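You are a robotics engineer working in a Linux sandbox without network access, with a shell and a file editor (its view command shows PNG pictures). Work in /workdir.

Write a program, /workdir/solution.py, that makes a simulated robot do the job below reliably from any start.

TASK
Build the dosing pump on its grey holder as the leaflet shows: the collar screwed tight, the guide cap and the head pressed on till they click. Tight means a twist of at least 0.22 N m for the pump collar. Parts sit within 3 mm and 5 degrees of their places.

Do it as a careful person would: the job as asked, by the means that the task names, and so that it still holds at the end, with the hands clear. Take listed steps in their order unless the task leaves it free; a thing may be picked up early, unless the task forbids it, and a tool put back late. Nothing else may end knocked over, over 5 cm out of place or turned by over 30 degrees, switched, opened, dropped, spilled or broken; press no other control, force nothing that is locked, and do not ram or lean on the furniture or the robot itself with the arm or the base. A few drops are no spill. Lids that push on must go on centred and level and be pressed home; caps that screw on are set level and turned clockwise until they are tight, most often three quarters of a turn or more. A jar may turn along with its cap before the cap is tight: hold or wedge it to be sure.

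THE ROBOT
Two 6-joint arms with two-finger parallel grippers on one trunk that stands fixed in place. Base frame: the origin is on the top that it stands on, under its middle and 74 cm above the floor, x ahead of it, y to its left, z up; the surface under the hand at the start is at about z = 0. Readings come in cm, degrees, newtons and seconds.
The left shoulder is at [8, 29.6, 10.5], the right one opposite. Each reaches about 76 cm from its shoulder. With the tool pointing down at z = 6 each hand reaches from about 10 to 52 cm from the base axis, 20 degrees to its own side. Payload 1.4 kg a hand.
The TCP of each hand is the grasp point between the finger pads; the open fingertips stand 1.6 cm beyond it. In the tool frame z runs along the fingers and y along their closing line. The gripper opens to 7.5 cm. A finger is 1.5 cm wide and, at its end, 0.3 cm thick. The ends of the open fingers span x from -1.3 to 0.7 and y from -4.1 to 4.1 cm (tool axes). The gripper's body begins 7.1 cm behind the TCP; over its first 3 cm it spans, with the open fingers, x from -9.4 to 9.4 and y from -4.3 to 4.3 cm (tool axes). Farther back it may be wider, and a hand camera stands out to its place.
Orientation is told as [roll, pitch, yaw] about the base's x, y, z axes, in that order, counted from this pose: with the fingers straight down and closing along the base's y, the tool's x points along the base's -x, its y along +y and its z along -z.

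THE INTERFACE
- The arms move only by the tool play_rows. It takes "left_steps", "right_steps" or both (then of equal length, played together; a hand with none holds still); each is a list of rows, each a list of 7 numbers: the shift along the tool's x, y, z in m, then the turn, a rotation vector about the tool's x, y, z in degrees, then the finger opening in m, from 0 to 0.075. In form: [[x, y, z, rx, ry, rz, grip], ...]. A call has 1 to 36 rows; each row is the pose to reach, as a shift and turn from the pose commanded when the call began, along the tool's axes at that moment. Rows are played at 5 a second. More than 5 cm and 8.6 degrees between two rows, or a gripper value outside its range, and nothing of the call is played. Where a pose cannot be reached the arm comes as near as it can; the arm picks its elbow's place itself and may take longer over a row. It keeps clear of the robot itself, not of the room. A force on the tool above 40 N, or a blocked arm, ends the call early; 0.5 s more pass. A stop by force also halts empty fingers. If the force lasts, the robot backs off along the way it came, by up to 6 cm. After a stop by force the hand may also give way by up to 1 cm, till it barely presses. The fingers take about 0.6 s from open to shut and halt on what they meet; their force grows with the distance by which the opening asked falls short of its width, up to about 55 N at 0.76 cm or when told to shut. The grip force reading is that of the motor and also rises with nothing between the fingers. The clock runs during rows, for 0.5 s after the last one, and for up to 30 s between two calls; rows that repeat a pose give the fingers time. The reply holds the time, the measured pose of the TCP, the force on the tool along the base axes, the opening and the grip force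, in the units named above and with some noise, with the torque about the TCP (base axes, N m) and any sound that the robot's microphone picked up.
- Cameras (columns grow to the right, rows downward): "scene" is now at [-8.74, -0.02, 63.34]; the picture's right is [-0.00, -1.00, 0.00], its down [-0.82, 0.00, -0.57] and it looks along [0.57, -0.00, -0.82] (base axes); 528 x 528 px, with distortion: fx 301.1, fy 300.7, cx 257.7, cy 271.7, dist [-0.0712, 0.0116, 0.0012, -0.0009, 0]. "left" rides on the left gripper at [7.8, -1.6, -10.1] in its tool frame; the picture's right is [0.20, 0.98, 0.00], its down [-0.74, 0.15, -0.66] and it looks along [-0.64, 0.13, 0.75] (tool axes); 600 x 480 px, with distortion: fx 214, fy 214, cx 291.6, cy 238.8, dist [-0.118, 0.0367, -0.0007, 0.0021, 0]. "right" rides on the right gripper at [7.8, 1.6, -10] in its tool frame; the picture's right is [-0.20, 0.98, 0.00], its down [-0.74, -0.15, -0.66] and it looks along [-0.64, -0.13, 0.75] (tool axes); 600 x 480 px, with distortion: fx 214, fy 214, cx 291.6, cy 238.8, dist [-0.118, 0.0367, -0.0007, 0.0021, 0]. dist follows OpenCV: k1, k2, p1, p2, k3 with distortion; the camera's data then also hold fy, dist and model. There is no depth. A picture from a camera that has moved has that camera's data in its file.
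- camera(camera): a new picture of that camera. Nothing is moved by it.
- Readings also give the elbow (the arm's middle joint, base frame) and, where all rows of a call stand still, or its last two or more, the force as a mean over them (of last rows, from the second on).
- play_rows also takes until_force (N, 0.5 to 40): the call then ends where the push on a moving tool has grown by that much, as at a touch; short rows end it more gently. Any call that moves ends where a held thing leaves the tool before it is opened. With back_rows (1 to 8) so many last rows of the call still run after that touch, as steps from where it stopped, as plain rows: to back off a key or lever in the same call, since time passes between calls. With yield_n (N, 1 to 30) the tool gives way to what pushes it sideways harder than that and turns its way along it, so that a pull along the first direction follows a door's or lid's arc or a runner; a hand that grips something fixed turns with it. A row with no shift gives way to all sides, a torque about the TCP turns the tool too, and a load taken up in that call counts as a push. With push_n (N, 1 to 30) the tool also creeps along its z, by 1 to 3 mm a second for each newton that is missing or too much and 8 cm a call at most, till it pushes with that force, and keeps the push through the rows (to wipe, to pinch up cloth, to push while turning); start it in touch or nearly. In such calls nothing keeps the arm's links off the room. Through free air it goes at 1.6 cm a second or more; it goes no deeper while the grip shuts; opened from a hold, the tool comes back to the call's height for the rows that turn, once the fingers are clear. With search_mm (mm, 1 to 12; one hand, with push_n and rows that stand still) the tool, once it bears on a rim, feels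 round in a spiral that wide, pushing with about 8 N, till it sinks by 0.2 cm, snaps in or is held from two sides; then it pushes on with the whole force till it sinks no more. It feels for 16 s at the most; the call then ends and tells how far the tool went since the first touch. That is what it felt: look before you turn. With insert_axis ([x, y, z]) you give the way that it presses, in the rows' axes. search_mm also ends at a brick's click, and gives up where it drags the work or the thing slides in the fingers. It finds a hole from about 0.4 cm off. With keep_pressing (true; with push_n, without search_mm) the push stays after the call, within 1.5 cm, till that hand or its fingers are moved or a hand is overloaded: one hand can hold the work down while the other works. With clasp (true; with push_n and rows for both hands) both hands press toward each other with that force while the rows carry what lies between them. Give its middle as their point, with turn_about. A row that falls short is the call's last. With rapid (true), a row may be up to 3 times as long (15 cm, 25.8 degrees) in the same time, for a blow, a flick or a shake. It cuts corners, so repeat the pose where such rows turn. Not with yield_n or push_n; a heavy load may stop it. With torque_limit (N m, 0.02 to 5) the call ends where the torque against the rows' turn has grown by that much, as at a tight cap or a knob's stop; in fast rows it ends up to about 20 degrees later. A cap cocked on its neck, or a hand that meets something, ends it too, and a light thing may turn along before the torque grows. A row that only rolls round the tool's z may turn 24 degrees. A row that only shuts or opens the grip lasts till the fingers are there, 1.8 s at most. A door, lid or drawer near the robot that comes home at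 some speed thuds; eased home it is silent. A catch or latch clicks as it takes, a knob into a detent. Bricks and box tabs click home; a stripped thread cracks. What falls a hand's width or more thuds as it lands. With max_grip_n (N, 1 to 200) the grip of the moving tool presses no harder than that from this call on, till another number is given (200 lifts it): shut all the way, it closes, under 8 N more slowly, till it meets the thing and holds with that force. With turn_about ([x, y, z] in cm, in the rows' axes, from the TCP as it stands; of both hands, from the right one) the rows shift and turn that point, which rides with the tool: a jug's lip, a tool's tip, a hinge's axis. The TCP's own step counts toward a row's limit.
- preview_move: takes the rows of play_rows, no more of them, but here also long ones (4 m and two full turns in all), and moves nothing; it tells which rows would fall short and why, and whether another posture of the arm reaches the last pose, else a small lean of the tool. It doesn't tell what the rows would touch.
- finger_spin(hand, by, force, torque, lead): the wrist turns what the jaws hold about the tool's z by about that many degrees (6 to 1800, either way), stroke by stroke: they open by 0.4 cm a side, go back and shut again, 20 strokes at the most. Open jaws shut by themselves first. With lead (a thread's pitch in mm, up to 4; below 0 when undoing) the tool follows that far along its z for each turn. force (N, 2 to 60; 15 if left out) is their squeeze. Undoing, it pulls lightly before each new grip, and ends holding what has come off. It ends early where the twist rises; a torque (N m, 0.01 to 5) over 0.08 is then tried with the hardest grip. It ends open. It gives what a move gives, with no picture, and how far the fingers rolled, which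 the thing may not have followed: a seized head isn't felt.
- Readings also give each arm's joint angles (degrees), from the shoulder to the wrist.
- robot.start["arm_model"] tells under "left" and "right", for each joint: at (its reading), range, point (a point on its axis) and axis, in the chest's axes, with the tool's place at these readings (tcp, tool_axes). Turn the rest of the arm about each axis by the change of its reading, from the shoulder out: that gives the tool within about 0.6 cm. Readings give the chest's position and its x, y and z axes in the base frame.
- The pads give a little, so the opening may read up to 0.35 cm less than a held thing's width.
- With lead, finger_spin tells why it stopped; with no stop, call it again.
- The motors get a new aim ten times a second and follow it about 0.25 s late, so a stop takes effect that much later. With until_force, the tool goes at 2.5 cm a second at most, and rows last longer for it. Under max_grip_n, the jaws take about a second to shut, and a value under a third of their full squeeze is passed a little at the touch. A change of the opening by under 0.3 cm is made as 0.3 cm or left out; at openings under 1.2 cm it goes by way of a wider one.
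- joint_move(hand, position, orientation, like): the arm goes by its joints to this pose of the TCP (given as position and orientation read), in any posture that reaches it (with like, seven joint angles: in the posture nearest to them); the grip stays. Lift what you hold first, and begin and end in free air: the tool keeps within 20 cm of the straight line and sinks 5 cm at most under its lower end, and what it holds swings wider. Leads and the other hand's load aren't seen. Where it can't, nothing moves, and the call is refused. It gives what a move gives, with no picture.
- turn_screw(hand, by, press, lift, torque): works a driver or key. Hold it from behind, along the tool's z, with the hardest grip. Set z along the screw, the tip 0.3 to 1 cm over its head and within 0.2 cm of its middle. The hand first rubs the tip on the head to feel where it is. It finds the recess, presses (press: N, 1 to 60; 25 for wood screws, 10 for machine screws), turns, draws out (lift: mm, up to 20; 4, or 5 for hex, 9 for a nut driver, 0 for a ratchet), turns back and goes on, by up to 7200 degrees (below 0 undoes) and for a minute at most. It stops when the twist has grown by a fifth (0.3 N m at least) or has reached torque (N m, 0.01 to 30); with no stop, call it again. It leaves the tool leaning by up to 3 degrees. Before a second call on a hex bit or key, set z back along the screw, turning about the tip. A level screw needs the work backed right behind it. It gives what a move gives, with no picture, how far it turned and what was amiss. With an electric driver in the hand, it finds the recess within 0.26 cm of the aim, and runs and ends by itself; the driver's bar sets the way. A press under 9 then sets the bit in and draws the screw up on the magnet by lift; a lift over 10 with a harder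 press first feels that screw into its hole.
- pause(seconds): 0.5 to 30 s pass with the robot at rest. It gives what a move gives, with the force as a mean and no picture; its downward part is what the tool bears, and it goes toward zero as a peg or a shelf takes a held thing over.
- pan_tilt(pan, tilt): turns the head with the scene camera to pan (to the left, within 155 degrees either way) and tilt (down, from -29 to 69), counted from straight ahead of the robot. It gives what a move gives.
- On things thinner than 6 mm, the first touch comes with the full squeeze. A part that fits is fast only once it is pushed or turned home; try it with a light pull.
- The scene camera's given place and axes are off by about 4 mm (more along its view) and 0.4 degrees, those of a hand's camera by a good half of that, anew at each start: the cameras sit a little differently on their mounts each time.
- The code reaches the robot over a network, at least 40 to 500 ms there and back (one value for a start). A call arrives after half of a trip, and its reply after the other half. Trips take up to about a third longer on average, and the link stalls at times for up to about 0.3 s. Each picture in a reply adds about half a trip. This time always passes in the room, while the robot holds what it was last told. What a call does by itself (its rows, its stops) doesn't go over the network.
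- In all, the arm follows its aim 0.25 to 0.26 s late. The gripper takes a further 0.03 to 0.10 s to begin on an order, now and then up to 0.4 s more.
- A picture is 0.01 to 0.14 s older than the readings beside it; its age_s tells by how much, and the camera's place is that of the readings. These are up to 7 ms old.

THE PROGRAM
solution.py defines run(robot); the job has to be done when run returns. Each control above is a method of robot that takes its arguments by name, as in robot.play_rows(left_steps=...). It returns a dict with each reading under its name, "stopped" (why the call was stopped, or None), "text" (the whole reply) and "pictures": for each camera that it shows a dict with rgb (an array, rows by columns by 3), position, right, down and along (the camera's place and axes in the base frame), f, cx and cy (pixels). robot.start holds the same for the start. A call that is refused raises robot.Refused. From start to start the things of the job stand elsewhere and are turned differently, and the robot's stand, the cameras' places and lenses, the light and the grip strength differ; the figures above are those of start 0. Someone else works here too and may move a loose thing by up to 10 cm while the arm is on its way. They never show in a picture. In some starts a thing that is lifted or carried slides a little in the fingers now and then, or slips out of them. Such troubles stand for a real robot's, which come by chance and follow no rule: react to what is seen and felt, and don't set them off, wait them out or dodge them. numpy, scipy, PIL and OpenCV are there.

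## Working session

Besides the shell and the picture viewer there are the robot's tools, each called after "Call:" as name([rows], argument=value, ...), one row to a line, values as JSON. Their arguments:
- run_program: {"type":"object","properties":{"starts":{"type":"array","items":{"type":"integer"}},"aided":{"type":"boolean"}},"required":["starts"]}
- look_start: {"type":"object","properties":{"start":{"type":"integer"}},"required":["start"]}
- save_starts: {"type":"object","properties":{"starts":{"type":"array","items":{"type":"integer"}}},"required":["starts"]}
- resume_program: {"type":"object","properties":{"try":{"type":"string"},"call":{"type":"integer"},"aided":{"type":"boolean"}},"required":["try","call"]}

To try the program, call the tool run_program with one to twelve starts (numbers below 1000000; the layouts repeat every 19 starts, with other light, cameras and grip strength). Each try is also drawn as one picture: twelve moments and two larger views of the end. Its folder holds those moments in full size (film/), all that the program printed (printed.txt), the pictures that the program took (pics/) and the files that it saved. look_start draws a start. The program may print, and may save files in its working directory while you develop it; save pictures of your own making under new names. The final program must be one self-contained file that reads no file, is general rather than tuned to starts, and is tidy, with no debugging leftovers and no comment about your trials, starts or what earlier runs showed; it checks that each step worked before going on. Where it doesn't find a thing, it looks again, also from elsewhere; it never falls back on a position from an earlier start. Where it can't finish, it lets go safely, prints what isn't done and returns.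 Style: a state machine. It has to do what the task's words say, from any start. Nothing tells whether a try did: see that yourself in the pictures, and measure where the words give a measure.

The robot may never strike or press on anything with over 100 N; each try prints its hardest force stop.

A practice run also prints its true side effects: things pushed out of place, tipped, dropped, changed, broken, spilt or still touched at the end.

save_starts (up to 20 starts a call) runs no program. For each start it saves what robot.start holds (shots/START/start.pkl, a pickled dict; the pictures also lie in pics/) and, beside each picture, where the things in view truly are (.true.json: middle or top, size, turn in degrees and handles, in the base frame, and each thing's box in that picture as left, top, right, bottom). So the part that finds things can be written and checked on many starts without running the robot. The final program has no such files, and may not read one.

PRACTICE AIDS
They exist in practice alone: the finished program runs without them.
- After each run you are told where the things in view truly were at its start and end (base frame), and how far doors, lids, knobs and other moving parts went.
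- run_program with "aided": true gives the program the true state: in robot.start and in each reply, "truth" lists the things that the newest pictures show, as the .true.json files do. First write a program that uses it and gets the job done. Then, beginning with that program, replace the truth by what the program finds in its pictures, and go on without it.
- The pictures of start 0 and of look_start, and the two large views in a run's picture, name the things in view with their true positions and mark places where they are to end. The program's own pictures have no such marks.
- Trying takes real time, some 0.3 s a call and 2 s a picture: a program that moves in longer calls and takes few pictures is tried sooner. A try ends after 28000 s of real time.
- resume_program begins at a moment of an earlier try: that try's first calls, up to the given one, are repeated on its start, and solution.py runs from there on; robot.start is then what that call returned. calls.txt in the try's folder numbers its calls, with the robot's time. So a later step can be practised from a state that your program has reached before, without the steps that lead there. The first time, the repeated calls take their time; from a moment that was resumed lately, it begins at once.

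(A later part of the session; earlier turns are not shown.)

```bash
cd /workdir && sed -n 318,342p src/h_job.py; cat src/a_geom.py src/b_parts.py
```

```text
    def sight_part(self, body, stand, views, span):
        """Fit a part and its neighbours to one more picture on the way down. Returns the share of its outline found."""
        arm, view = self.arm, self.arm.look()
        view.hide(view.fingers)
        view.guess = view.pose
        views.append(view)
        group = [other for other in self.bench.loose.values() if np.linalg.norm(other.pose.p - body.pose.p) < 6]
        shift = Outline(view, group).best_shift(view, span)
        priors = [Prior(views[0], views[0].guess, (0.3, 0.3, 0.2), 0.4)]
        priors += [Prior(b, (arm.pose_at(a.joints) * arm.mount).inverse() * arm.pose_at(b.joints) * arm.mount, 0.05, 0.15, parent=a)
                   for a, b in zip(views, views[1:])]
        priors += [Prior(b, stand if b is body else b.pose, (1.5, 1.5, 0.02), (0.1, 0.1, 15 if b.name == "head" else 0.1))
                   for b in group]
        support = fit(views, self.bench.fixed + group, priors, (4, 3, 2, 2), {(view, b): shift for b in group if len(views) == 1})
        arm.trust(view)
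        if body.solids[0].paint == "steel":
            outline = Outline(view, [body])
            return np.sum(outline.roughening(view, outline.uv[:, None]) > 0.25) / max(len(outline.uv), 8) - 0.4
        return support[view, body][0]

    def pick(self):
        arm, body = self.arm, self.bench.loose[self.step.part]
        stand, views, stuck = body.pose, [], self.bench.on_pump(body.pose.p)
        for height in (2.0, 0.7, 0.0):
"""Build the dosing pump on its holder with two soft arms, guided by the cameras.

Lengths are in cm and angles in degrees unless a name says otherwise.
"""
import contextlib
import heapq
import itertools
from typing import NamedTuple

import cv2
import numpy as np
from scipy import ndimage
from scipy.optimize import least_squares
from scipy.spatial import ConvexHull, cKDTree
from scipy.spatial.transform import Rotation

# ---------------------------------------------------------------- geometry

UP = np.array([0.0, 0.0, 1.0])
TOOL_DOWN = np.diag([-1.0, 1.0, -1.0])


def turn(vector):
    """Rotation matrix of a rotation vector in radians."""
    return cv2.Rodrigues(np.asarray(vector, float))[0]


def turn_vector(matrix):
    return Rotation.from_matrix(matrix).as_rotvec()


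def about_z(degrees):
    return turn(UP * np.radians(degrees))


def unit(v):
    return v / np.maximum(np.linalg.norm(v, axis=-1, keepdims=True), 1e-12)


def wrap(degrees):
    return (degrees + 180.0) % 360.0 - 180.0


def bearing(v):
    return np.degrees(np.arctan2(v[1], v[0]))


def squared_up(matrix):
    u, _, vt = np.linalg.svd(matrix)
    return u @ vt


def tool_axes(roll, pitch, yaw):
    return Rotation.from_euler("xyz", [roll, pitch, yaw], degrees=True).as_matrix() @ TOOL_DOWN


def leaning(heading, lean):
    """Tool axes with a level closing line and the fingers raised by lean towards heading."""
    return tool_axes(0.0, -lean, heading)


class Pose:
    def __init__(self, p=(0, 0, 0), R=None):
        self.p = np.array(p, float)
        self.R = np.eye(3) if R is None else np.array(R, float)

    def __mul__(self, other):
        return Pose(self.R @ other.p + self.p, self.R @ other.R)

    def inverse(self):
        return Pose(-self.R.T @ self.p, self.R.T)

    def to_world(self, points):
        return np.asarray(points, float) @ self.R.T + self.p

    def to_local(self, points):
        return (np.asarray(points, float) - self.p) @ self.R

    def shifted(self, shift):
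        return Pose(self.p + shift, self.R)

    def stepped(self, step):
        """Shifted by step[:3] and turned about its own origin by step[3:] (world axes, radians)."""
        return Pose(self.p + step[:3], turn(step[3:]) @ self.R)

    def step_to(self, other):
        return np.r_[other.p - self.p, turn_vector(other.R @ self.R.T)]

    @property
    def tilt(self):
        return np.degrees(np.arccos(np.clip(self.R[2, 2], -1, 1)))

    @property
    def yaw(self):
        return bearing(self.R[:, 0])

    @property
    def tipping(self):
        """The shortest turn that takes the vertical onto its z axis."""
        return turn(unit(np.cross(UP, self.R[:, 2])) * np.radians(self.tilt))


# ---------------------------------------------------------------- solids

ALL_AROUND = unit(np.array([p for p in itertools.product((-1, 0, 1), repeat=3) if any(p)]))


class Lathe:
    """A solid of revolution, given by its outline as (radius, height) pairs."""

    def __init__(self, paint, outline, frame=None):
        self.paint, self.frame = paint, frame or Pose()
        self.a = np.array(outline, float)
        self.b = np.roll(self.a, -1, axis=0)
        rise = self.b[:, 1] - self.a[:, 1]
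        self.flat = np.abs(rise) < 1e-9
        self.slope = (self.b[:, 0] - self.a[:, 0]) / np.where(self.flat, 1.0, rise)
        self.base = self.a[:, 0] - self.slope * self.a[:, 1]
        self.real = self.a[:, 0] + self.b[:, 0] > 0
        self.corners = self.edges(np.array([70.0, 50.0, 9.0]), 1.2)[0]

    def cast(self, eye, rays):
        """Distance along each ray to the solid, and the face that it meets."""
        dz = rays[:, 2:3]
        flat_sq = (rays[:, :2] ** 2).sum(1, keepdims=True)
        flat_dot = (rays[:, :2] @ eye[:2])[:, None]
        eye_sq = eye[:2] @ eye[:2]
        lo, hi = np.minimum(self.a, self.b), np.maximum(self.a, self.b)
        with np.errstate(all="ignore"):
            t = (self.a[:, 1] - eye[2]) / dz
            r = np.sqrt(eye_sq + 2 * t * flat_dot + t * t * flat_sq)
            best = np.where(self.flat & (r >= lo[:, 0]) & (r <= hi[:, 0]) & (t > 0), t, np.inf)
            r_eye = self.base + self.slope * eye[2]
            qa = flat_sq - (self.slope * dz) ** 2
            qb = flat_dot - r_eye * self.slope * dz
            root = np.sqrt(qb * qb - qa * (eye_sq - r_eye ** 2))
            for t in ((-qb - root) / qa, (-qb + root) / qa):
                z = eye[2] + t * dz
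                met = self.real & ~self.flat & (z >= lo[:, 1]) & (z <= hi[:, 1]) & (t > 0)
                best = np.where(met, np.minimum(t, best), best)
        return best.min(1), best.argmin(1)

    def edges(self, eye, spacing):
        """Points and tangents of its circles and of its contour as seen from eye."""
        points, tangents = [], []
        for r, z in self.a[self.a[:, 0] > 0]:
            angle = np.linspace(0, 2 * np.pi, max(12, int(2 * np.pi * r / spacing)), endpoint=False)
            c, s = np.cos(angle), np.sin(angle)
            points.append(np.c_[r * c, r * s, 0 * c + z])
            tangents.append(np.c_[-s, c, 0 * c])
        for i in np.flatnonzero(self.real & ~self.flat):
            cosine = (self.base[i] + self.slope[i] * eye[2]) / max(np.hypot(*eye[:2]), 1e-6)
            count = int(np.linalg.norm(self.b[i] - self.a[i]) / spacing + 0.5)
            if abs(cosine) >= 1 or count == 0:
                continue
            r, z = (self.a[i] + np.outer((np.arange(count) + 0.5) / count, self.b[i] - self.a[i])).T
            for angle in np.arctan2(eye[1], eye[0]) + np.arccos(cosine) * np.array([-1, 1]):
                c, s = np.cos(angle), np.sin(angle)
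                points.append(np.c_[r * c, r * s, z])
                tangents.append(np.tile(unit(np.array([self.slope[i] * c, self.slope[i] * s, 1])), (count, 1)))
        return np.vstack(points), np.vstack(tangents)


class Hull:
    """The convex solid around some corners."""

    def __init__(self, paint, corners):
        self.paint, self.frame = paint, Pose()
        self.corners = np.array(corners, float)
        hull = ConvexHull(self.corners)
        self.planes = np.unique(np.round(hull.equations, 9), axis=0)
        self.sides = [(np.intersect1d(hull.simplices[i], hull.simplices[j]), hull.equations[[i, j]])
                      for i, around in enumerate(hull.neighbors) for j in around if i < j]

    def cast(self, eye, rays):
        facing = rays @ self.planes[:, :3].T
        with np.errstate(all="ignore"):
            t = -(self.planes[:, :3] @ eye + self.planes[:, 3]) / facing
        enter, leave = np.where(facing < 0, t, -np.inf), np.where(facing > 0, t, np.inf).min(1)
        first = enter.max(1)
        return np.where((first < leave) & (first > 0), first, np.inf), enter.argmax(1)

    def edges(self, eye, spacing):
        points, tangents = [np.zeros((0, 3))], [np.zeros((0, 3))]
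        for ends, planes in self.sides:
            if np.prod(planes @ np.r_[eye, 1.0]) < 0:
                a, b = self.corners[ends]
                count = int(np.linalg.norm(b - a) / spacing + 0.7)
                points.append(a + np.outer((np.arange(count) + 0.5) / max(count, 1), b - a))
                tangents.append(np.tile(unit(b - a), (count, 1)))
        return np.vstack(points), np.vstack(tangents)


class Ball:
    def __init__(self, paint, radius, height):
        self.paint, self.radius, self.frame = paint, radius, Pose(UP * height)
        self.corners = radius * ALL_AROUND

    def cast(self, eye, rays):
        along = -rays @ eye
        gap = self.radius ** 2 - (eye @ eye - along ** 2)
        t = along - np.sqrt(np.maximum(gap, 0))
        return np.where((gap > 0) & (t > 0), t, np.inf), np.zeros(len(rays), int)

    def edges(self, eye, spacing):
        """The upper half of its contour: the lower one mirrors the table and cannot be told from it."""
        e = unit(eye)
        u = unit(np.cross(UP, e))
        v = np.cross(e, u)
        share = self.radius / np.linalg.norm(eye)
        angle = np.radians(np.linspace(8, 172, 14))[:, None]
        ring = u * np.cos(angle) + v * np.sin(angle)
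        return self.radius * (e * share + ring * np.sqrt(1 - share ** 2)), np.cross(e, ring)


def rod(paint, start, end, radius):
    start, end = np.array(start, float), np.array(end, float)
    length = np.linalg.norm(end - start)
    axes = Rotation.align_vectors([end - start], [UP])[0].as_matrix()
    return Lathe(paint, [(0, 0), (radius, 0), (radius, length), (0, length)], Pose(start, axes))


def ring(paint, inner, outer, low, high):
    return Lathe(paint, [(inner, low), (outer, low), (outer, high), (inner, high)])


def block(paint, low, high):
    return Hull(paint, list(itertools.product(*zip(low, high))))


# ---------------------------------------------------------------- the parts

RIM = 7.9
MOUTH = 10.15
STEM = 7.58
BALL_RADIUS = 0.8

SHAPES = {
    "holder": [
        block("wood", (-4.5, -5.0, 0.0), (4.5, 5.0, 1.06)),
        Lathe("grey", [(1.9, 1.1), (2.48, 1.1), (2.48, RIM - 0.08), (2.4, RIM), (2.0, RIM), (1.9, RIM - 0.12)]),
    ] + [rod("steel", (x, y, 1.1), (x, y, 1.16), 0.36) for x in (-3.5, 3.5) for y in (-4.0, 4.0)],
    "tray": [block("wood", (-6.2, -3.5, 0.0), (6.2, 3.5, 0.62)), rod("steel", (-3.35, 0, 0.62), (-3.35, 0, 0.8), 0.8)]
    + [rod("steel", (x, y, 0.62), (x, y, 0.68), 0.33) for x, y in ((-5.35, 2.65), (5.35, -2.65))],
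    "bar": [block("wood", (1.55, -3.0, 0.62), (3.55, 3.0, 1.66))],
    "gasket": [Lathe("black", [(1.86, 0), (2.45, 0), (2.45, 0.38), (1.94, 0.38), (1.86, 0.3)])],
    "barrel": [Lathe("white", [(0, 0), (1.65, 0), (1.8, 0.2), (1.8, 6.52), (2.45, 6.52), (2.45, 6.85), (1.76, 6.85),
                               (1.76, 8.36), (1.63, 8.36), (1.58, 8.2), (1.58, 1.0), (0, 1.0)])],
    "ball": [Ball("steel", 0.76, BALL_RADIUS)],
    "cage": [Lathe("red", [(0.46, 0), (1.4, 0), (1.48, 1.8), (0.46, 1.8)])],
    "spring": [Lathe("steel", [(0, 0), (1.25, 0), (1.25, 2.95), (0, 2.95)])],
    "piston": [
        Lathe("black", [(0, 0.22), (1.5, 0.22), (1.5, 1.0), (0, 1.0)]),
        rod("white", (0, 0, 1.0), (0, 0, 1.28), 1.45),
        rod("pale", (0, 0, 1.28), (0, 0, STEM), 0.65),
        rod("hand", (0, 0, STEM), (0, 0, STEM + 0.005), 0.43),
    ],
    "collar": [Lathe("blue", [(2.6, 0), (2.84, 0), (2.84, 1.95), (2.72, 2.1), (1.87, 2.1), (1.87, 2.0), (2.6, 2.0)])],
    "cap": [Lathe("red", [(1.8, 0), (2.1, 0), (2.1, 1.06), (2.0, 1.17), (1.09, 1.17), (1.09, 1.98), (0.74, 1.98),
                          (0.74, 1.0), (1.8, 1.0)])],
    "head": [
        Lathe("blue", [(0, 0), (1.34, 0), (1.34, 1.78), (1.98, 1.78), (1.98, 2.57), (1.72, 2.9), (0, 2.9)]),
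        rod("blue", (1.8, 0, 2.2), (6.1, 0, 2.2), 0.42),
        rod("blue", (6.05, 0, 2.25), (6.6, 0, 1.25), 0.38),
    ],
}

# Cuts across a finger, in the tool frame: z, x of its far edge, x of its near edge, thickness.
FINGER = [(1.68, -0.25, 0.45, 0.16), (1.28, -0.6, 0.67, 0.26), (-1.12, -2.37, 0.68, 0.68), (-4.52, -5.1, 0.69, 2.1),
          (-6.22, -5.1, 0.68, 2.3)]


GRIPPER = block("hand", (-9.4, -4.3, -10.0), (0.7, 4.3, -6.0))


def finger_solids(opening):
    solids = []
    for side, cuts in itertools.product((-1, 1), (FINGER[:3], FINGER[2:])):
        solids.append(Hull("hand", [(x, side * (opening / 2 + y), z) for z, far, near, thickness in cuts
                                    for x in (far, near) for y in (0, thickness)]))
    return solids
```

```bash
cd /workdir && cat src/e_arms.py src/g_plan.py
```

```text
# ---------------------------------------------------------------- the arms

TABLE_POINTS = np.array(list(itertools.product(np.arange(10, 50, 1.5), np.arange(-32, 30, 1.5), [0.0])))


class Setback(Exception):
    """A step did not go as planned."""


TROUBLE = (Setback, ArithmeticError, LookupError, ValueError)


class Link:
    """The robot and its newest readings."""

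    def __init__(self, robot):
        self.robot, self.reading, self.clicked = robot, robot.start, False

    def call(self, control, **arguments):
        try:
            reply = getattr(self.robot, control)(**arguments)
        except self.robot.Refused as refusal:
            raise Setback(f"{control} was refused: {refusal}") from refusal
        if "left_position" in reply:
            self.reading = reply
        self.clicked |= any(line.startswith("heard") and ("snap" in line or "click" in line) for line in reply["text"].splitlines())
        return reply

    def view(self, camera):
        view = View(self.call("camera", camera=camera)["pictures"][camera], TABLE_POINTS)
        view.camera = camera
        return view


class Chain:
    """The joints of one arm as the robot's own model gives them."""

    def __init__(self, model, chest):
        self.used = [i for i, (low, high) in enumerate(model["range"]) if high > low]
        self.zero, self.range = (np.array(model[key])[self.used] for key in ("at", "range"))
        self.points = np.array(model["point"])[self.used] + chest
        self.axes = unit(np.array(model["axis"])[self.used])
        self.end = Pose(np.add(model["tcp"], chest), squared_up(np.transpose(model["tool_axes"])))

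    def frames(self, q):
        """The tool's pose, and a point and the axis of each joint."""
        link, points, axes = Pose(), [], []
        for angle, point, axis in zip(np.radians(q - self.zero), self.points, self.axes):
            points.append(link.to_world(point))
            axes.append(link.R @ axis)
            rotation = turn(axis * angle)
            link = link * Pose(point - rotation @ point, rotation)
        return link * self.end, np.array(points), np.array(axes)

    def tool(self, q):
        return self.frames(q)[0]

    def jacobian(self, q):
        tool, points, axes = self.frames(q)
        return tool, np.vstack([np.cross(axes, tool.p - points).T, axes.T])

    def solve(self, pose, seed=None):
        """Joint angles, whatever their ranges, that give the pose or come near it."""
        if seed is None:
            swing = bearing(pose.p - self.points[0]) - bearing(self.end.p - self.points[0])
            seed = self.zero + np.eye(6)[0] * self.axes[0, 2] * wrap(swing)
        q, weights = np.array(seed, float), np.array([1, 1, 1, 20, 20, 20.0])
        for _ in range(25):
            tool, jacobian = self.jacobian(q)
            miss, jacobian = tool.step_to(pose) * weights, jacobian * weights[:, None]
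            if np.linalg.norm(miss) < 2e-3:
                break
            step = np.linalg.solve(jacobian.T @ jacobian + 0.5 * np.eye(6), jacobian.T @ miss)
            q += np.degrees(step * min(1, 0.5 / np.abs(step).max()))
        return q


def eased(count):
    """Shares of a way, for so many rows, that begin and end gently."""
    t = np.arange(1, count + 1) / count
    return (t + t * t * (3 - 2 * t)) / 2


class Arm:
    """One arm with its camera. Poses are true ones, as far as pictures have corrected the readings."""

    # Degrees by which each joint trails its command: unloaded, and for each cm of lever that the hand's weight has.
    FRICTION = np.array([0.33, 0.03, 0.07, 0.72, 0.47, 0.5])
    LOAD_FRICTION = np.array([0.0, 0.035, 0.035, 0.038, 0.0, 0.0])
    SAG = np.array([0.0, -0.08, -0.16, -0.05, 0.0, 0.0])
    STIFFNESS = np.array([80.0, 80.0, 80.0, 10.0, 10.0, 10.0])
    WIDEST = 7.5

    def __init__(self, link, hand):
        self.link, self.hand = link, hand
        start = link.reading
        self.chain = Chain(start["arm_model"][hand], start["chest position"])
        self.offsets, self.base_shift, self.drift = np.zeros(6), np.zeros(3), np.zeros(6)
        self.learnt = np.zeros(6)
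        self.command, self.grip = self.read_pose, min(self.opening, self.WIDEST)
        self.mount = self.command.inverse() * View(start["pictures"][hand], TABLE_POINTS).stated

    @property
    def read_pose(self):
        return Pose(self.link.reading[f"{self.hand}_position"], tool_axes(*self.link.reading[f"{self.hand}_orientation"]))

    @property
    def opening(self):
        return self.link.reading[f"{self.hand}_opening"]

    @property
    def q(self):
        return self.chain.solve(self.read_pose, np.array(self.link.reading[f"{self.hand}_joint angles"])[self.chain.used])

    @property
    def pose(self):
        return self.pose_at(self.q)

    def pose_at(self, q):
        return self.chain.tool(q + self.offsets).shifted(self.base_shift).stepped(self.drift)

    @property
    def lag(self):
        """How far friction holds each joint from its command."""
        q = self.q
        return self.chain.solve(self.command, q) - q - self.SAG

    def friction(self, q):
        tool, pivots, axes = self.chain.frames(q)
        levers = (np.cross(tool.to_world([0, 0, -10]) - pivots, UP) * axes).sum(1)
        return self.FRICTION + self.LOAD_FRICTION * np.abs(levers) + np.clip(self.learnt, -0.25, 0.35)

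    def joints_for(self, pose, seed=None, margin=2.5):
        """The joint readings at a pose, or None if it is out of reach."""
        q = self.chain.solve(pose.stepped(-self.drift).shifted(-self.base_shift), seed) - self.offsets
        low, high = self.chain.range.T
        there = np.abs(self.pose_at(q).step_to(pose)).max() < 0.003
        return q if there and (q > low + margin).all() and (q < high - margin).all() else None

    def reaches(self, pose, rise):
        """Whether the tool gets to a pose, and to some way above it, with room to spare."""
        postures = (self.joints_for(pose.shifted(UP * z), margin=4.0) for z in (0, rise))
        return all(q is not None and self.own_room(q) > 0 for q in postures)

    def own_room(self, q):
        """How far the open hand is from where the robot stops it for its own base and upper arm."""
        tool, (base, shoulder, elbow, *_), _ = self.chain.frames(q)
        return min(cKDTree(np.linspace(a, b, 12)).query(tool.to_world(OPEN_HAND))[0].min() - keep
                   for a, b, keep in ((base * [1, 1, 0], base + 4 * UP, 8.2), (shoulder, elbow, 6.0)))

    def heading_to(self, point):
        return bearing(point - self.chain.points[0])

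    def look(self):
        view = self.link.view(self.hand)
        view.joints, view.pose = self.q, self.pose * self.mount
        view.fingers = Fingers(view, self.mount, self.opening)
        return view

    def trust(self, view):
        """Take over where a fitted picture says that the hand is."""
        self.drift = np.zeros(6)
        self.drift = self.pose_at(view.joints).step_to(view.pose * self.mount.inverse())

    def find_mount(self):
        """Find how the camera sits on the hand, from the fingers in its picture."""
        view = self.look()
        view.pose, view.hidden[int(0.6 * view.size[1]):] = self.mount, 1
        fingers = Body("fingers", Pose(), finger_solids(self.opening))
        shifts = {(view, fingers): Outline(view, [fingers]).best_shift(view, 12)}
        fit([view], [fingers], [Prior(view, self.mount, 0.3, 0.25)], (4, 3, 2, 2), shifts)
        self.mount = view.pose

    def calibrate(self, views, landmark):
        """Find the joints' offsets from pictures that were fitted to a landmark."""
        def misses(x):
            self.offsets, self.base_shift = x[:6], x[6:]
            rows = [x / np.r_[np.full(6, 3.0), 0.5, 0.5, 0.15]]
            for view in views:
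                error = self.pose_at(view.joints) * self.mount * view.pose.inverse()
                rows += [(error.to_world(landmark) - landmark) / 0.12, np.degrees(turn_vector(error.R)) / 0.35]
            return np.concatenate(rows)

        self.drift = np.zeros(6)
        return np.abs(misses(least_squares(misses, np.zeros(9), loss="soft_l1", diff_step=1e-3, x_scale=1.0).x)).max()

    def anchor(self):
        """Command the pose that is read. Rows count from the command, which a stop leaves unknown."""
        pose, reading = self.read_pose, self.link.reading
        with contextlib.suppress(Setback):
            self.link.call("joint_move", hand=self.hand, position=reading[f"{self.hand}_position"],
                           orientation=reading[f"{self.hand}_orientation"], like=reading[f"{self.hand}_joint angles"])
            self.command = pose

    def play(self, aims, **options):
        """Play rows through the aims, which are poses as the robot reads them."""
        for first in range(0, len(aims), 36):
            chunk, start = aims[first:first + 36], self.command
            steps = [self.command.inverse() * aim for aim in chunk]
            rows = [np.r_[s.p / 100, np.degrees(turn_vector(s.R)), self.grip / 100].tolist() for s in steps]
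            reply = self.link.call("play_rows", **{f"{self.hand}_steps": rows}, **options)
            if reply["stopped"] or "out of reach" in reply["text"]:
                self.command = self.read_pose
                self.anchor()
                if not reply["stopped"] and min(np.linalg.norm(p - chunk[-1].p) for p in (start.p, self.command.p)) > 2.0:
                    raise Setback(f"the {self.hand} arm fell short")
                break
            self.command = chunk[-1]
        return reply

    def follow(self, path, hold=2, load=None, **options):
        """Move through joint readings, each command leading its joint by what friction takes.

        load is a force, in newtons, that the tool is to put on what it touches at the end.
        """
        here, way, aims = self.q, np.zeros(6), []
        lag = np.clip(self.lag, -self.friction(here) - 0.6, self.friction(here) + 0.6)
        stuck = np.where(np.abs(path[-1] - here) < 0.8, lag, 0)
        for q in path:
            moved = np.abs(q - here) > 0.1
            way, here = np.where(moved, np.sign(q - here), way), np.where(moved, q, here)
            aims.append(here + self.SAG + np.where(way, way * np.maximum(self.friction(q), way * stuck), 0.5 * lag))
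        if load is not None:
            aims.append(aims[-1] + np.degrees(self.chain.jacobian(here)[1][:3].T @ load / 100 / self.STIFFNESS))
        reply = self.play(self._spaced(aims) + [self.chain.tool(aims[-1])] * hold, **options)
        if load is None and not options and not reply["stopped"]:
            self.learnt += 0.15 * np.clip(way * self.lag - self.friction(here), -0.4, 0.4) * np.abs(way)
        return reply

    def move(self, path, **options):
        """Follow a path in free air. Near its own body the robot may have bent the last command unannounced."""
        if (np.abs(self.lag) > self.friction(self.q) + 0.7).any():
            self.anchor()
        return self.follow(path, **options)

    def _spaced(self, aims):
        poses, last = [], self.chain.solve(self.command, self.q)
        for q in aims:
            step = self.chain.tool(last).step_to(self.chain.tool(q))
            count = int(max(np.linalg.norm(step[:3]) / 4.6, np.degrees(np.linalg.norm(step[3:])) / 8.0)) + 1
            poses += [self.chain.tool(last + (q - last) * (i + 1) / count) for i in range(count)]
            last = q
        return poses

    def line(self, goal, pace):
        """Joint readings along the straight way to a pose, pace cm apart."""
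        start, q, path = self.pose, self.q, []
        step = start.step_to(goal)
        length = max(np.linalg.norm(step[:3]), np.degrees(np.linalg.norm(step[3:])) / 4)
        for share in eased(int(length / pace) + 2):
            q = self.joints_for(start.stepped(step * share), q, margin=1.2)
            if q is None:
                raise Setback(f"the {self.hand} hand cannot reach {np.round(goal.p)}")
            path.append(q)
        return path

    def slide(self, goal, pace=1.5, **options):
        return self.move(self.line(goal, pace), **options)

    def rise(self, height):
        return self.slide(self.pose.shifted(UP * height))

    def nudge(self, point, goal, axes, joints, **options):
        """Bring a point of the tool frame to a goal, along some base axes and by some joints alone."""
        q, here = self.q, self.pose.to_world(point)
        _, pivots, directions = self.chain.frames(q + self.offsets)
        levers = np.cross(directions, here - pivots).T[np.ix_(axes, joints)]
        step = np.zeros(6)
        step[joints] = np.degrees(np.linalg.pinv(levers) @ (goal - here)[axes])
        return self.move([q + step * share for share in eased(int(np.abs(step).max() / 0.5) + 1)], **options)

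    def trim(self, point, goal):
        """Take out what friction has left of a sideways miss, with the wrist, whose levers are short."""
        for _ in range(4):
            if np.linalg.norm((self.pose.to_world(point) - goal)[:2]) > 0.055:
                self.nudge(point, goal, [0, 1], [3, 4, 5])

    def settle(self, goal, tolerance=0.2):
        """Take out what is left of a miss in height."""
        for _ in range(3):
            if abs(self.pose.p[2] - goal.p[2]) > tolerance:
                self.nudge(np.zeros(3), goal.p, [2], [1])

    def set_grip(self, opening, force=None):
        self.grip = float(np.clip(opening, 0.0, self.WIDEST))
        return self.play([self.command] * 2, **({"max_grip_n": force} if force else {}))


# ---------------------------------------------------------------- the steps and their grasps

class Step(NamedTuple):
    part: str
    width: float    # across the place where the fingers take it
    tip: float      # height of the fingertips over its foot
    squeeze: float  # newtons
    over: float     # height of its foot when it is just clear of what is built so far
    entry: float    # ... when it has to be well centred
    seat: float     # ... to which it is lowered
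    rest: float     # ... when it is in place; 0 if it drops out of sight
    aside: float = 0.0  # from its axis to the wall by which it is taken


STEPS = [
    Step("gasket", 0.6, -0.2, 12, 8.1, 8.1, 8.0, 8.0, aside=2.15),
    Step("barrel", 3.52, 7.0, 25, 8.3, 8.3, 1.76, 1.8),
    Step("ball", 1.6, 0.25, 15, 10.1, 10.1, 10.1, 0),
    Step("cage", 2.95, 0.95, 15, 10.1, 10.1, 9.35, 0),
    Step("spring", 2.6, 1.7, 10, 10.1, 10.1, 8.7, 0),
    Step("piston", 1.3, 5.4, 25, 10.1, 10.1, 8.2, 7.85),
    Step("collar", 5.68, 0.75, 25, 15.7, 8.7, 7.55, 7.7),
    Step("cap", 4.2, 0.3, 40, 15.7, 14.5, 9.3, 9.3),
    Step("head", 3.96, 1.3, 40, 15.7, 15.6, 14.2, 13.95),
]
PRESSED = ("cap", "head")
PLAY = {"piston": ((0.05, 0.05, 0.3), (2, 2, 0.1)), "head": (0.3, (4, 4, 5))}  # in shift and turn, when in place
PINCH = np.array([0.05, 0.0, 1.15])
TIP_CORNERS = np.array([(x, 0.0, z) for z, far, near, _ in FINGER[:2] for x in (far, near)])
LOOK_HEIGHT = 4.5
LOOKOUTS = ((65, 18, 18), (30, 18, 18), (20, 29, 24), (-5, 20, 18))  # inwards of straight ahead, reach, lean
SPOUT_YAW = -90.0
GLANCES = ((0, 55), (12, 48), (-12, 62))  # pan and tilt of the head
PATIENCE = 8
SCREW_LEAN, STROKE, THREAD_PITCH = 15.0, 85.0, 0.38
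TIGHT = 0.22  # N m
TIGHT_HEIGHT = 6.9


class Grasp(NamedTuple):
    arm: Arm
    heading: float
    lean: float
    opening: float
    aside: float
    roll: float = 0.0

    def pose(self, step, part):
        """The tool's pose with its fingers at a part. The angles count as if that stood upright."""
        axes = turn(about_z(self.heading)[:, 0] * np.radians(self.roll)) @ leaning(self.heading, self.lean)
        overhang = -((TIP_CORNERS - PINCH) @ axes[2]).min() + 0.01 * abs(self.roll)
        return Pose(part.p, part.tipping) * Pose(UP * (step.tip + overhang) - axes @ (PINCH + [0, self.aside, 0]), axes)


def carried(body, tool):
    """Where a body is in the tool frame. Any side of the ball may count as its foot."""
    in_hand = tool.inverse() * body.pose
    if body.name == "ball":
        return Pose(in_hand.to_world(UP * BALL_RADIUS), leaning(0, 20).T) * Pose(-UP * BALL_RADIUS)
    return in_hand


def parked(arm, outwards):
    shoulder = arm.chain.points[0] * [1, 1, 0]
    heading = outwards * np.sign(shoulder[1])
    return Pose(shoulder + about_z(heading) @ [18, 0, 24], leaning(heading, 30))


def stood(in_hand, foot, heading):
    """The upright pose of a held part with its foot at a point, when the hand has some heading."""
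    return Pose(foot, about_z(heading + 90 - bearing(in_hand.R[1])))


def grasps(arms, step, body, obstacles, failed):
    """The grasps that reach a standing part and keep clear of the rest, the best first; unlike ones that failed."""
    foot, middle = body.pose.p, body.pose.p + UP * max(step.tip, 0.8)
    near = [obstacle for obstacle in obstacles if obstacle.distance(foot[None])[0] < 20]
    openings = {min(step.width + spare, Arm.WIDEST) for spare in (2.2, 1.4, 0.8)}
    swept = {opening: np.vstack([hand_points(step.width), hand_points(opening)]) for opening in openings}
    rolls = (0, -10, 10, -16, 16) if step.part == "ball" else (0,)
    options = [Grasp(arm, arm.heading_to(foot) + swing, *rest) for arm, swing, *rest in itertools.product(
        arms, range(-105, 106, 15), range(2, 43, 5), openings, {step.aside, -step.aside}, rolls)]

    def effort(grasp):
        reach = np.linalg.norm((foot - grasp.arm.chain.points[0])[:2])
        swing = abs(grasp.heading - grasp.arm.heading_to(foot))
        tried = sum(other.arm is grasp.arm and abs(other.heading - grasp.heading) < 25 for other in failed)
        slant = (abs(grasp.lean - 20) + 3 * max(grasp.lean - 32, 0) + abs(grasp.roll)) / 15
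        return swing / 60 + slant + max(reach - 32, 0) / 10 - grasp.opening / 2 + 0.8 * tried

    if step.part == "head":
        options = [grasp for grasp in options if abs(abs(wrap(body.pose.yaw - grasp.heading)) - 90) > 42 and effort(grasp) < -1]
    queue = sorted((effort(grasp), i, False) for i, grasp in enumerate(options))
    while queue:
        cost, i, rated = heapq.heappop(queue)
        grasp = options[i]
        tool = grasp.pose(step, body.pose)
        if not rated:
            points = tool.to_world(swept[grasp.opening])
            room = min(clearance(points, near), points[-len(BODY_POINTS):, 2].min())
            if step.aside and room <= 0.1:  # the tips may come to rest on what the part lies on
                points[:, 2] = np.maximum(points[:, 2], foot[2] + 0.2)
                room = 0.11 if clearance(points, near) > 0.1 else room
            if room > 0.1 and (points[:, 2].min() > 0 or not grasp.roll):
                sight = middle + np.arange(1.5, 10, 0.5)[:, None] * unit(tool.to_world(grasp.arm.mount.p) - middle)
                hidden = np.clip(0.8 - clearance(sight, near), 0, 1)
                heapq.heappush(queue, (cost + 3 * max(1.5 - room, 0) ** 2 + 3 * hidden, i, True))
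        elif grasp.arm.reaches(tool, LOOK_HEIGHT):
            if clearance(link_points(grasp.arm, grasp.arm.joints_for(tool)), obstacles) > LINK_RADIUS:
                yield grasp
```

```bash
cd /workdir && cat src/f_bench.py; cat dev/harness.py dev/rep.py dev/calls.py
```

```text
# ---------------------------------------------------------------- the bench and ways across it

# Cuts across a finger up to its heel, and the gripper's body with its camera, in the tool frame.
FINGER_ROOM = np.array(FINGER[:4] + [(-6.0, -9.2, 0.9, 2.3), (-7.1, -9.4, 0.9, 2.3)])[::-1]
LINK_RADIUS = 4.5
BODY_POINTS = np.array(list(itertools.product(np.linspace(-9.4, 9.4, 11), np.linspace(-4.3, 4.3, 6), (-7.1, -10, -13))))


def hand_points(opening):
    points = []
    for z in np.linspace(1.6, -7.1, 12):
        far, near, thickness = (np.interp(z, FINGER_ROOM[:, 0], FINGER_ROOM[:, i]) for i in (1, 2, 3))
        across = np.linspace(far, near, int(near - far) + 2)
        points += [(x, side * (opening / 2 + y), z) for x in across for side in (-1, 1) for y in (0, thickness)]
    return np.vstack([points, BODY_POINTS])


OPEN_HAND = hand_points(7.5)


class Post:
    """An upright obstacle: a rectangle with rounded corners, from the table up to a height."""

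    def __init__(self, centre, top, radius=0.0, half=(0.0, 0.0), yaw=0.0):
        self.frame, self.top = Pose(np.r_[centre[:2], 0.0], about_z(yaw)), top
        self.radius, self.half = radius, np.array(half)

    def distance(self, points):
        local = self.frame.to_local(points)
        out = np.abs(local[..., :2]) - self.half
        side = np.linalg.norm(np.maximum(out, 0), axis=-1) + np.minimum(out.max(-1), 0) - self.radius
        above = local[..., 2] - self.top
        return np.where((side > 0) & (above > 0), np.hypot(side, above), np.maximum(side, above))


class Wall:
    """A body of one convex solid, as an obstacle."""

    def __init__(self, body):
        self.pose, self.planes = body.pose, body.solids[0].planes

    def distance(self, points):
        return (self.pose.to_local(points) @ self.planes[:, :3].T + self.planes[:, 3]).max(-1)


def link_points(arm, q):
    """Points along the middle of an arm's links."""
    joints = arm.chain.frames(q)[1]
    return np.vstack([np.linspace(a, b, 6) for a, b in zip(joints[1:], joints[2:])])


def arm_clouds(arm):
    """Clouds of points whose convex outlines cover an arm in a picture."""
    ball = ALL_AROUND * (LINK_RADIUS + 1)
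    joints, points = arm.chain.frames(arm.q)[1], hand_points(arm.opening)
    fingers, body = np.split(points, [-len(BODY_POINTS)])
    camera = np.vstack([arm.mount.p + 0.6 * ball, body])
    plate = joints[0] * [1, 1, 0] + list(itertools.product((-5, 5), (-11, 11), (0, 1)))
    return [np.vstack([a + ball, b + ball]) for a, b in zip(joints, joints[1:])] + [plate] + [
        arm.pose.to_world(cloud) for cloud in (fingers[fingers[:, 1] < 0], fingers[fingers[:, 1] > 0], camera)]


class OtherArm:
    """An arm that stands still, as an obstacle."""

    def __init__(self, arm, q):
        self.hand = cKDTree(arm.pose_at(q).to_world(hand_points(arm.opening)))
        self.links = cKDTree(link_points(arm, q))

    def distance(self, points):
        return np.minimum(self.hand.query(points)[0] - 1.0, self.links.query(points)[0] - LINK_RADIUS)


def posts_of(body):
    """Posts that enclose a body, one for each of its solids."""
    posts = []
    for solid in body.solids:
        frame = body.pose * solid.frame
        if isinstance(solid, Hull):
            low, high = solid.corners.min(0), solid.corners.max(0)
            posts.append(Post(frame.to_world((low + high) / 2), frame.p[2] + high[2], 0, (high - low)[:2] / 2, frame.yaw))
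        elif isinstance(solid, Ball):
            posts.append(Post(frame.p, frame.p[2] + solid.radius, solid.radius))
        else:
            radius, length = solid.a.max(0)
            a, b = frame.to_world([UP * solid.a[:, 1].min(), UP * length])
            top = max(a[2], b[2]) + radius * np.sin(np.radians(frame.tilt))
            posts.append(Post((a + b) / 2, top, radius, (np.linalg.norm((b - a)[:2]) / 2, 0), bearing(b - a)))
    return posts


MAST = [Post((0, 0), 70.0, 3.0), Post((0, 0), 3.5, 0.0, (6.0, 6.0))]
PLATES = [Post((6, y), 0.5, 0.0, (7.5, 12.0)) for y in (-30, 30)]
MAST_CLOUD = np.array(list(itertools.product((-6, 6), (-6, 6), (0, 10))))


class Bench:
    """What stands where."""

    def __init__(self):
        self.holder = self.tray = self.leaflet = None
        self.built, self.loose, self.strangers = [], {}, []

    @property
    def fixed(self):
        return [body for body in (self.holder, self.tray) if body] + self.built

    def _posts(self, bodies):
        return [post for body in bodies + ([Body("bar", self.tray.pose)] if self.tray else []) for post in posts_of(body)]

    def _surroundings(self):
        return self.strangers + ([Wall(self.leaflet)] if self.leaflet else []) + MAST

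    def on_pump(self, point):
        return np.linalg.norm((point - self.holder.pose.p)[:2]) < 4.5 and point[2] > 1.5

    def obstacles(self, taken=None):
        """All but a part that is to be taken, and but the pump if that part is stuck on it."""
        fixed = [self.tray] if taken and self.on_pump(taken.pose.p) else self.fixed
        loose = [body for body in self.loose.values() if not taken or body.name != taken.name]
        return self._posts(fixed + loose) + self._surroundings()

    def places(self, radius, bodies=()):
        """The bench's spots, raised onto the boards, and at which of them a thing has room besides some bodies."""
        spots, free = SPOTS.copy(), np.ones(SPOTS.shape[:2], bool)
        for post in self._posts(self.fixed):
            if post.top < 2:
                over = post.distance(SPOTS - 9 * UP) < radius - 0.9
                spots[over, 2] = np.maximum(spots[over, 2], post.top)
        tall = [post for post in self._posts(self.fixed) if post.top >= 2]
        for obstacle in tall + [post for body in bodies for post in posts_of(body)] + self._surroundings() + PLATES:
            free &= obstacle.distance(SPOTS + 0.2 * UP) > radius - 0.5
        if self.leaflet:
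            beyond, aside, _ = np.moveaxis(self.leaflet.pose.to_local(SPOTS), -1, 0)
            free &= (beyond < 0) | (np.abs(np.abs(aside) - 31) < 7)
        return spots, free


def clearance(points, obstacles):
    return min((obstacle.distance(points).min() for obstacle in obstacles), default=np.inf)


def sweep(arm, start, end):
    """Joint readings along the direct way between two postures."""
    step = arm.pose_at(start).step_to(arm.pose_at(end))
    rows = max(np.linalg.norm(step[:3]) / 3.0, np.degrees(np.linalg.norm(step[3:])) / 5.5, np.abs(end - start).max() / 7)
    return [start + (end - start) * share for share in eased(int(rows) + 2)]


def raised(arm, pose, height):
    """The posture above a pose at some height, leaning the tool as far as that takes."""
    heading = bearing(-pose.R[:, 0])
    spot = np.r_[pose.p[:2], max(height, pose.p[2])]
    radial = arm.heading_to(spot)
    for axes in [pose.R] + [leaning(h, lean) for h in (heading, radial) for lean in (20, 28, 36, 44)]:
        q = arm.joints_for(Pose(spot, axes), margin=4.0)
        if q is not None:
            return q
    return None


def route(arm, goal, points, obstacles):
    """The simplest way to a pose on which the given points of the tool frame keep clear."""
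    end = arm.joints_for(goal)
    if end is None:
        raise Setback(f"the {arm.hand} hand cannot reach {np.round(goal.p)}")

    def room(path):
        cloud = np.array([arm.pose_at(q).to_world(points) for q in path])
        links = np.array([link_points(arm, q) for q in path])
        rooms = [np.minimum(each.distance(cloud).min(1), each.distance(links).min(1) - LINK_RADIUS) for each in obstacles]
        return np.min(rooms + [cloud[..., 2].min(1), [2.0 + arm.own_room(q) for q in path]], axis=0)

    def spare(path):
        """The least room beyond what is wanted, which is less only near tight ends."""
        away = np.linalg.norm([arm.pose_at(q).p - [arm.pose.p, goal.p] for q in path], axis=-1)
        return (room(path) - np.minimum(2.5, (at_ends - 0.3 + 0.3 * away).min(1))).min()

    at_ends, ways = room([arm.q, end]), []
    for height in (0, 12, 16, 20, 24):
        up, over = raised(arm, arm.pose, height), raised(arm, goal, height)
        for stops in ([up], [over], [up, over]) if height else ([],):
            if all(q is not None for q in stops):
                stops = [arm.q] + stops + [end]
                path = [q for a, b in zip(stops, stops[1:]) if np.abs(b - a).max() > 0.5 for q in sweep(arm, a, b)]
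                path = path or [end]
                ways.append((spare(path), path))
                if ways[-1][0] >= 0:
                    return path
    return max(ways, key=lambda way: way[0])[1]
"""dev wrapper: logs calls, fits; checkpoints at each state; optional truth for finding"""
import lib, pickle, os, time, traceback, copy
from lib import *
class Proxy:
    def __init__(s,robot,n=0): s.r=robot; s.start=robot.start; s.Refused=robot.Refused; s.n=n; s.log=[]; s.truth={}; s.note(robot.start)
    def note(s,r):
        for t in r.get('truth') or []:
            if t['name']!='leaflet' or t['centre'][1]<40: s.truth[t['name']]=t
    def __getattr__(s,name):
        def f(**k):
            r=getattr(s.r,name)(**k); s.n+=1; s.note(r)
            s.log.append((s.n,name,k,dict(r)))
            extra=[l for l in r['text'].split('\n') if l.split(':')[0] not in KNOWN and 'joints allow' not in l and l!='taken']
            if r['stopped'] or extra: print(f'   [{s.n} {name}]',r['stopped'],extra)
            return r
        return f
KNOWN={'time_s','chest position','chest axes','head pan, tilt'}|{h+'_'+k for h in('left','right') for k in('position','orientation','force','ft_torque','opening','finger_force','joint angles','elbow','mean force')}
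G={'px':None,'k':0,'state':'','draw':True,'job':None}
_fit=lib.fit
def fit_logged(views,bodies,priors,*a,**k):
    sup=_fit(views,bodies,priors,*a,**k)
    if G['draw'] and any(b.name not in('holder','tray','fingers') and b not in G['job'].bench.built for b in bodies):
        t=time.process_time(); os.makedirs('fits',exist_ok=True); G['k']+=1
        ims=[overlay(v,bodies,420,span=2) for v in views]
        lab=[' '.join(f'{b.name[:4]}{sup[v,b][0]*100:.0f}' for b in bodies if (v,b) in sup and sup[v,b][1]) for v in views]; G['sup']=sup
        sheet(ims,len(ims),f"fits/{G['px'].n:04d}_{G['state']}_{G['k']}.jpg",lab)
    return sup
lib.fit=fit_logged
def wrap_method(cls,name,after):
    f=getattr(cls,name)
    def g(self,*a,**k):
        r=f(self,*a,**k); after(self,r,*a,**k); return r
    g.__name__=name; setattr(cls,name,g)
def true_of(name):
    n={v:k for k,v in TN.items()}[name]; t=G['px'].truth.get(n)
    return t and f"true {t['centre']} tilt {t['tilt']} z {t['foot_top_z']}"+(f" yaw {t['yaw']}" if name=='head' else '')
def save_job(job,state):
    r=job.link.robot; rd=job.link.reading; job.link.robot=None; job.link.reading={k:v for k,v in rd.items() if k!='pictures'}
    os.makedirs('ck',exist_ok=True); pickle.dump((job,state,G['px'].truth),open(f"ck/{G['px'].n}.pkl",'wb')); job.link.robot=r; job.link.reading=rd
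def drive(robot,resume=None,stop=None,state=None,setup=None,quiet=False):
    out=sys.stdout
    if quiet: sys.stdout=open('out.txt','w',buffering=1)
    if resume:
        run,n=resume; px=Proxy(robot,n); job,name,truth=pickle.load(open(glob.glob(f'/workdir/runs/{run}*/ck/{n}.pkl')[0],'rb')); job.link.robot=px; upgrade(job)
        px.truth={**truth,**px.truth}; name=state or name
    else:
        px=Proxy(robot); job=lib.Job(px); name='start'
    G['px']=px; G['job']=job
    if setup: setup(job)
    try:
        while name:
            G['state']=name+'_'+(job.todo[0].part if job.todo else ''); save_job(job,name)
            print(f"== {px.n} t={job.link.reading['time_s']} cpu={time.process_time():.0f} {G['state']}")
            if stop and stop(job,name): break
            nxt=job.advance(getattr(job,name)) if hasattr(job,'advance') else getattr(job,name)()
            name=nxt.__name__ if nxt else None
    except Exception: print(traceback.format_exc()[-1500:])
    finally:
        pickle.dump(px.log,open('log.pkl','wb')); sys.stdout=out
        if quiet:
            L=open('out.txt').read().split('\n'); print(*[l[:150] for l in L if l and (l[0] not in ' =' or 'File' in l)][:14],'END',G['state'],sep='\n')
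    return job
def verbose():
    J=lib.Job
    wrap_method(J,'measure_held',lambda s,r,**k:print('  held',s.held.pose.p-s.on_axis(0),f'tilt {s.held.pose.tilt:.1f} yaw {s.held.pose.yaw:.0f} sup',np.array(r),'in',s.in_hand.p,f'o {s.arm.opening}','F',s.link.reading[s.arm.hand+'_force'],true_of(s.held.name)))
    wrap_method(J,'sight_part',lambda s,r,b,*a:print('  part',b.pose.p,f'sup {r:.2f} toolerr',s.arm.pose.p-s.grasp.pose(s.step,b.pose).p,true_of(b.name)))
    wrap_method(J,'approach',lambda s,r:s.grasp and print('  grasp',s.arm.hand,np.array(s.grasp[1:]),'radial',round(s.arm.heading_to(s.arm.pose.p))))
    wrap_method(lib.Arm,'calibrate',lambda s,r,*a:print('  cal',s.hand,s.offsets,s.base_shift,f'max {r:.1f}'))
    wrap_method(lib.Arm,'set_grip',lambda s,r,*a:print('  grip',a,s.opening,s.link.reading[s.hand+'_finger_force']))
    wrap_method(lib.Arm,'slide',lambda s,r,g,*a,**k:print('     slide err',s.pose.p-g.p))
    wrap_method(lib.Arm,'nudge',lambda s,r,p,g,ax,*a,**k:print('     nudge err',(s.pose.to_world(p)-g)[ax]))

    wrap_method(J,'scan',lambda s,r,g,**k:print('  scan',len(g),' '.join(f"{n[:4]}({b.pose.p[0]:.0f},{b.pose.p[1]:.0f})" for n,b in s.bench.loose.items())))
    wrap_method(J,'sight_on_pump',lambda s,r,h:print('  built',r.body.name,r.body.pose.p-s.on_axis(0),f'tilt {r.body.pose.tilt:.1f} yaw {r.body.pose.yaw:.1f} {r.score:.2f}',true_of(r.body.name)))
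    wrap_method(lib.Arm,'anchor',lambda s,r:print('     anchor',s.hand))
    wrap_method(J,'note',lambda s,r,e:isinstance(e,ValueError) and print(traceback.format_exc()[-900:]))
    wrap_method(J,'stroke',lambda s,r,*a,**k:s.arm.grip==0 and print('   stroke',f'{s.swing:.1f} twist {s.twist:.2f} free {np.median(s.free_twists or [0]):.2f}',s.bench.built[-1].pose.p-s.on_axis(0),true_of('collar')))
    wrap_method(J,'sight_stem',lambda s,r:print('  stem',r[0]-s.on_axis(0),round(r[1],2),true_of('piston')))
    wrap_method(lib.Arm,'follow',lambda s,r,*a,**k:k.get('load') is not None and print('   load',k['load'][2],(s.pose*G['job'].in_hand).p-G['job'].on_axis(0),round((s.pose*G['job'].in_hand).tilt,1),r[s.hand+'_force']))
    wrap_method(J,'sight_barrel',lambda s,r:print('  inside',r))
import re,sys,glob,collections
"""compact per-part report of runs"""
for d in sorted(sum((glob.glob(f'/workdir/runs/{a}*') for a in sys.argv[1].split(',')),[])):
    rows=collections.OrderedDict(); part=state=None
    for l in open(d+'/out.txt'):
        m=re.match(r'== (\d+) t=\S+ cpu=\S+ (\w+)_(\w*)',l)
        if m: state,part=m.group(2),m.group(3); r=rows.setdefault(part,dict(n=m.group(1),sup=[],held=[],x=[])); continue
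        if l.startswith('  part'): r['sup'].append(re.search(r'sup (\S+)',l).group(1)[2:])
        elif l.startswith('  grasp'): m=re.match(r'  grasp (\w)\w+ \[\s*(\S+)\s+(\S+).*radial (\S+)',l); r['x'].append(f'{m.group(1)}{float(m.group(2))-float(m.group(4)):.0f}/{float(m.group(3)):.0f}')
        elif l.startswith('  held'):
            m=re.match(r'  held \[(.*?)\] tilt (\S+) yaw (\S+) sup \[(.*?)\].* o (\S+)',l); p=[float(x) for x in m.group(1).split()]; t=re.search(r'tilt (\d+) z \[(\S+),',l)
            r['held'].append((p,m.group(2),'/'.join(f'{float(x)*100:.0f}' for x in m.group(4).split()),m.group(5),t and t.groups()))
        elif l.startswith('  built'): r['x'].append(re.sub(r'\s+',' ',re.sub(r'true \[.*?\]|yaw \S+|tilt |\[|\]','',l.split(part)[1])).strip())
        elif l.startswith('     anchor'): r['a']=r.get('a',0)+1
        elif l.startswith('   load'): r['load']=l.split()[1]
        elif l.startswith('   stroke'): r['tw']=' '.join(l.split()[2:6])
        elif (l[0] not in ' =' or l.startswith('   [')) and 'torque g' not in l: r['x'].append(l.strip()[:70] if 'heard' not in l else l[l.index('heard')+6:][:12])
    print(d.split('/')[-1])
    for part,r in rows.items():
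        if not r['held'] and not r['x'] or len(sys.argv)>2 and part not in sys.argv[2:]: continue
        h=r['held']; e=h[-1] if h else None
        print(f" {r['n']:>3} {part[:4]} {min(r['sup'] or ['-'])} o{h[0][3]} {len(h)}x {h[0][2]}>{e[2]} d{(e[0][0]**2+e[0][1]**2)**.5:.2f} z{e[0][2]:.2f} t{e[1]} T{e[4] and '/'.join(e[4])}" if h else f" {r['n']} {part}",f"a{r.get('a',0)}",r.get('load',''),r.get('tw',''),'|'.join(r['x'][:6]))
from lib import *
run,lo,hi=sys.argv[1],int(sys.argv[2]),int(sys.argv[3]); log=load(run+'/',0)[0]
for n in range(lo,hi+1):
    name,k,r=log[n]
    if name=='camera': print(n,'cam',k['camera']); continue
    h=k.get('hand') or next((x[:-6] for x in k if x.endswith('_steps')),'left'); rows=k.get(h+'_steps')
    ex=[l[:230] for l in r['text'].split('\n') if 'reach' in l or 'heard' in l or 'allow' in l]
    print(n,name[:5],h[0],len(rows) if rows else '',(np.array(rows[-1])*[100,100,100,1,1,1,100]).round(1) if rows else '',{a:b for a,b in k.items() if a not in(h+'_steps','hand','like','position','orientation')} or '','->',r[h+'_position'],r[h+'_orientation'],'q',np.delete(r[h+'_joint angles'],2),'o',r[h+'_opening'],'F',r[h+'_force'],r['stopped'] or '',*ex)
```

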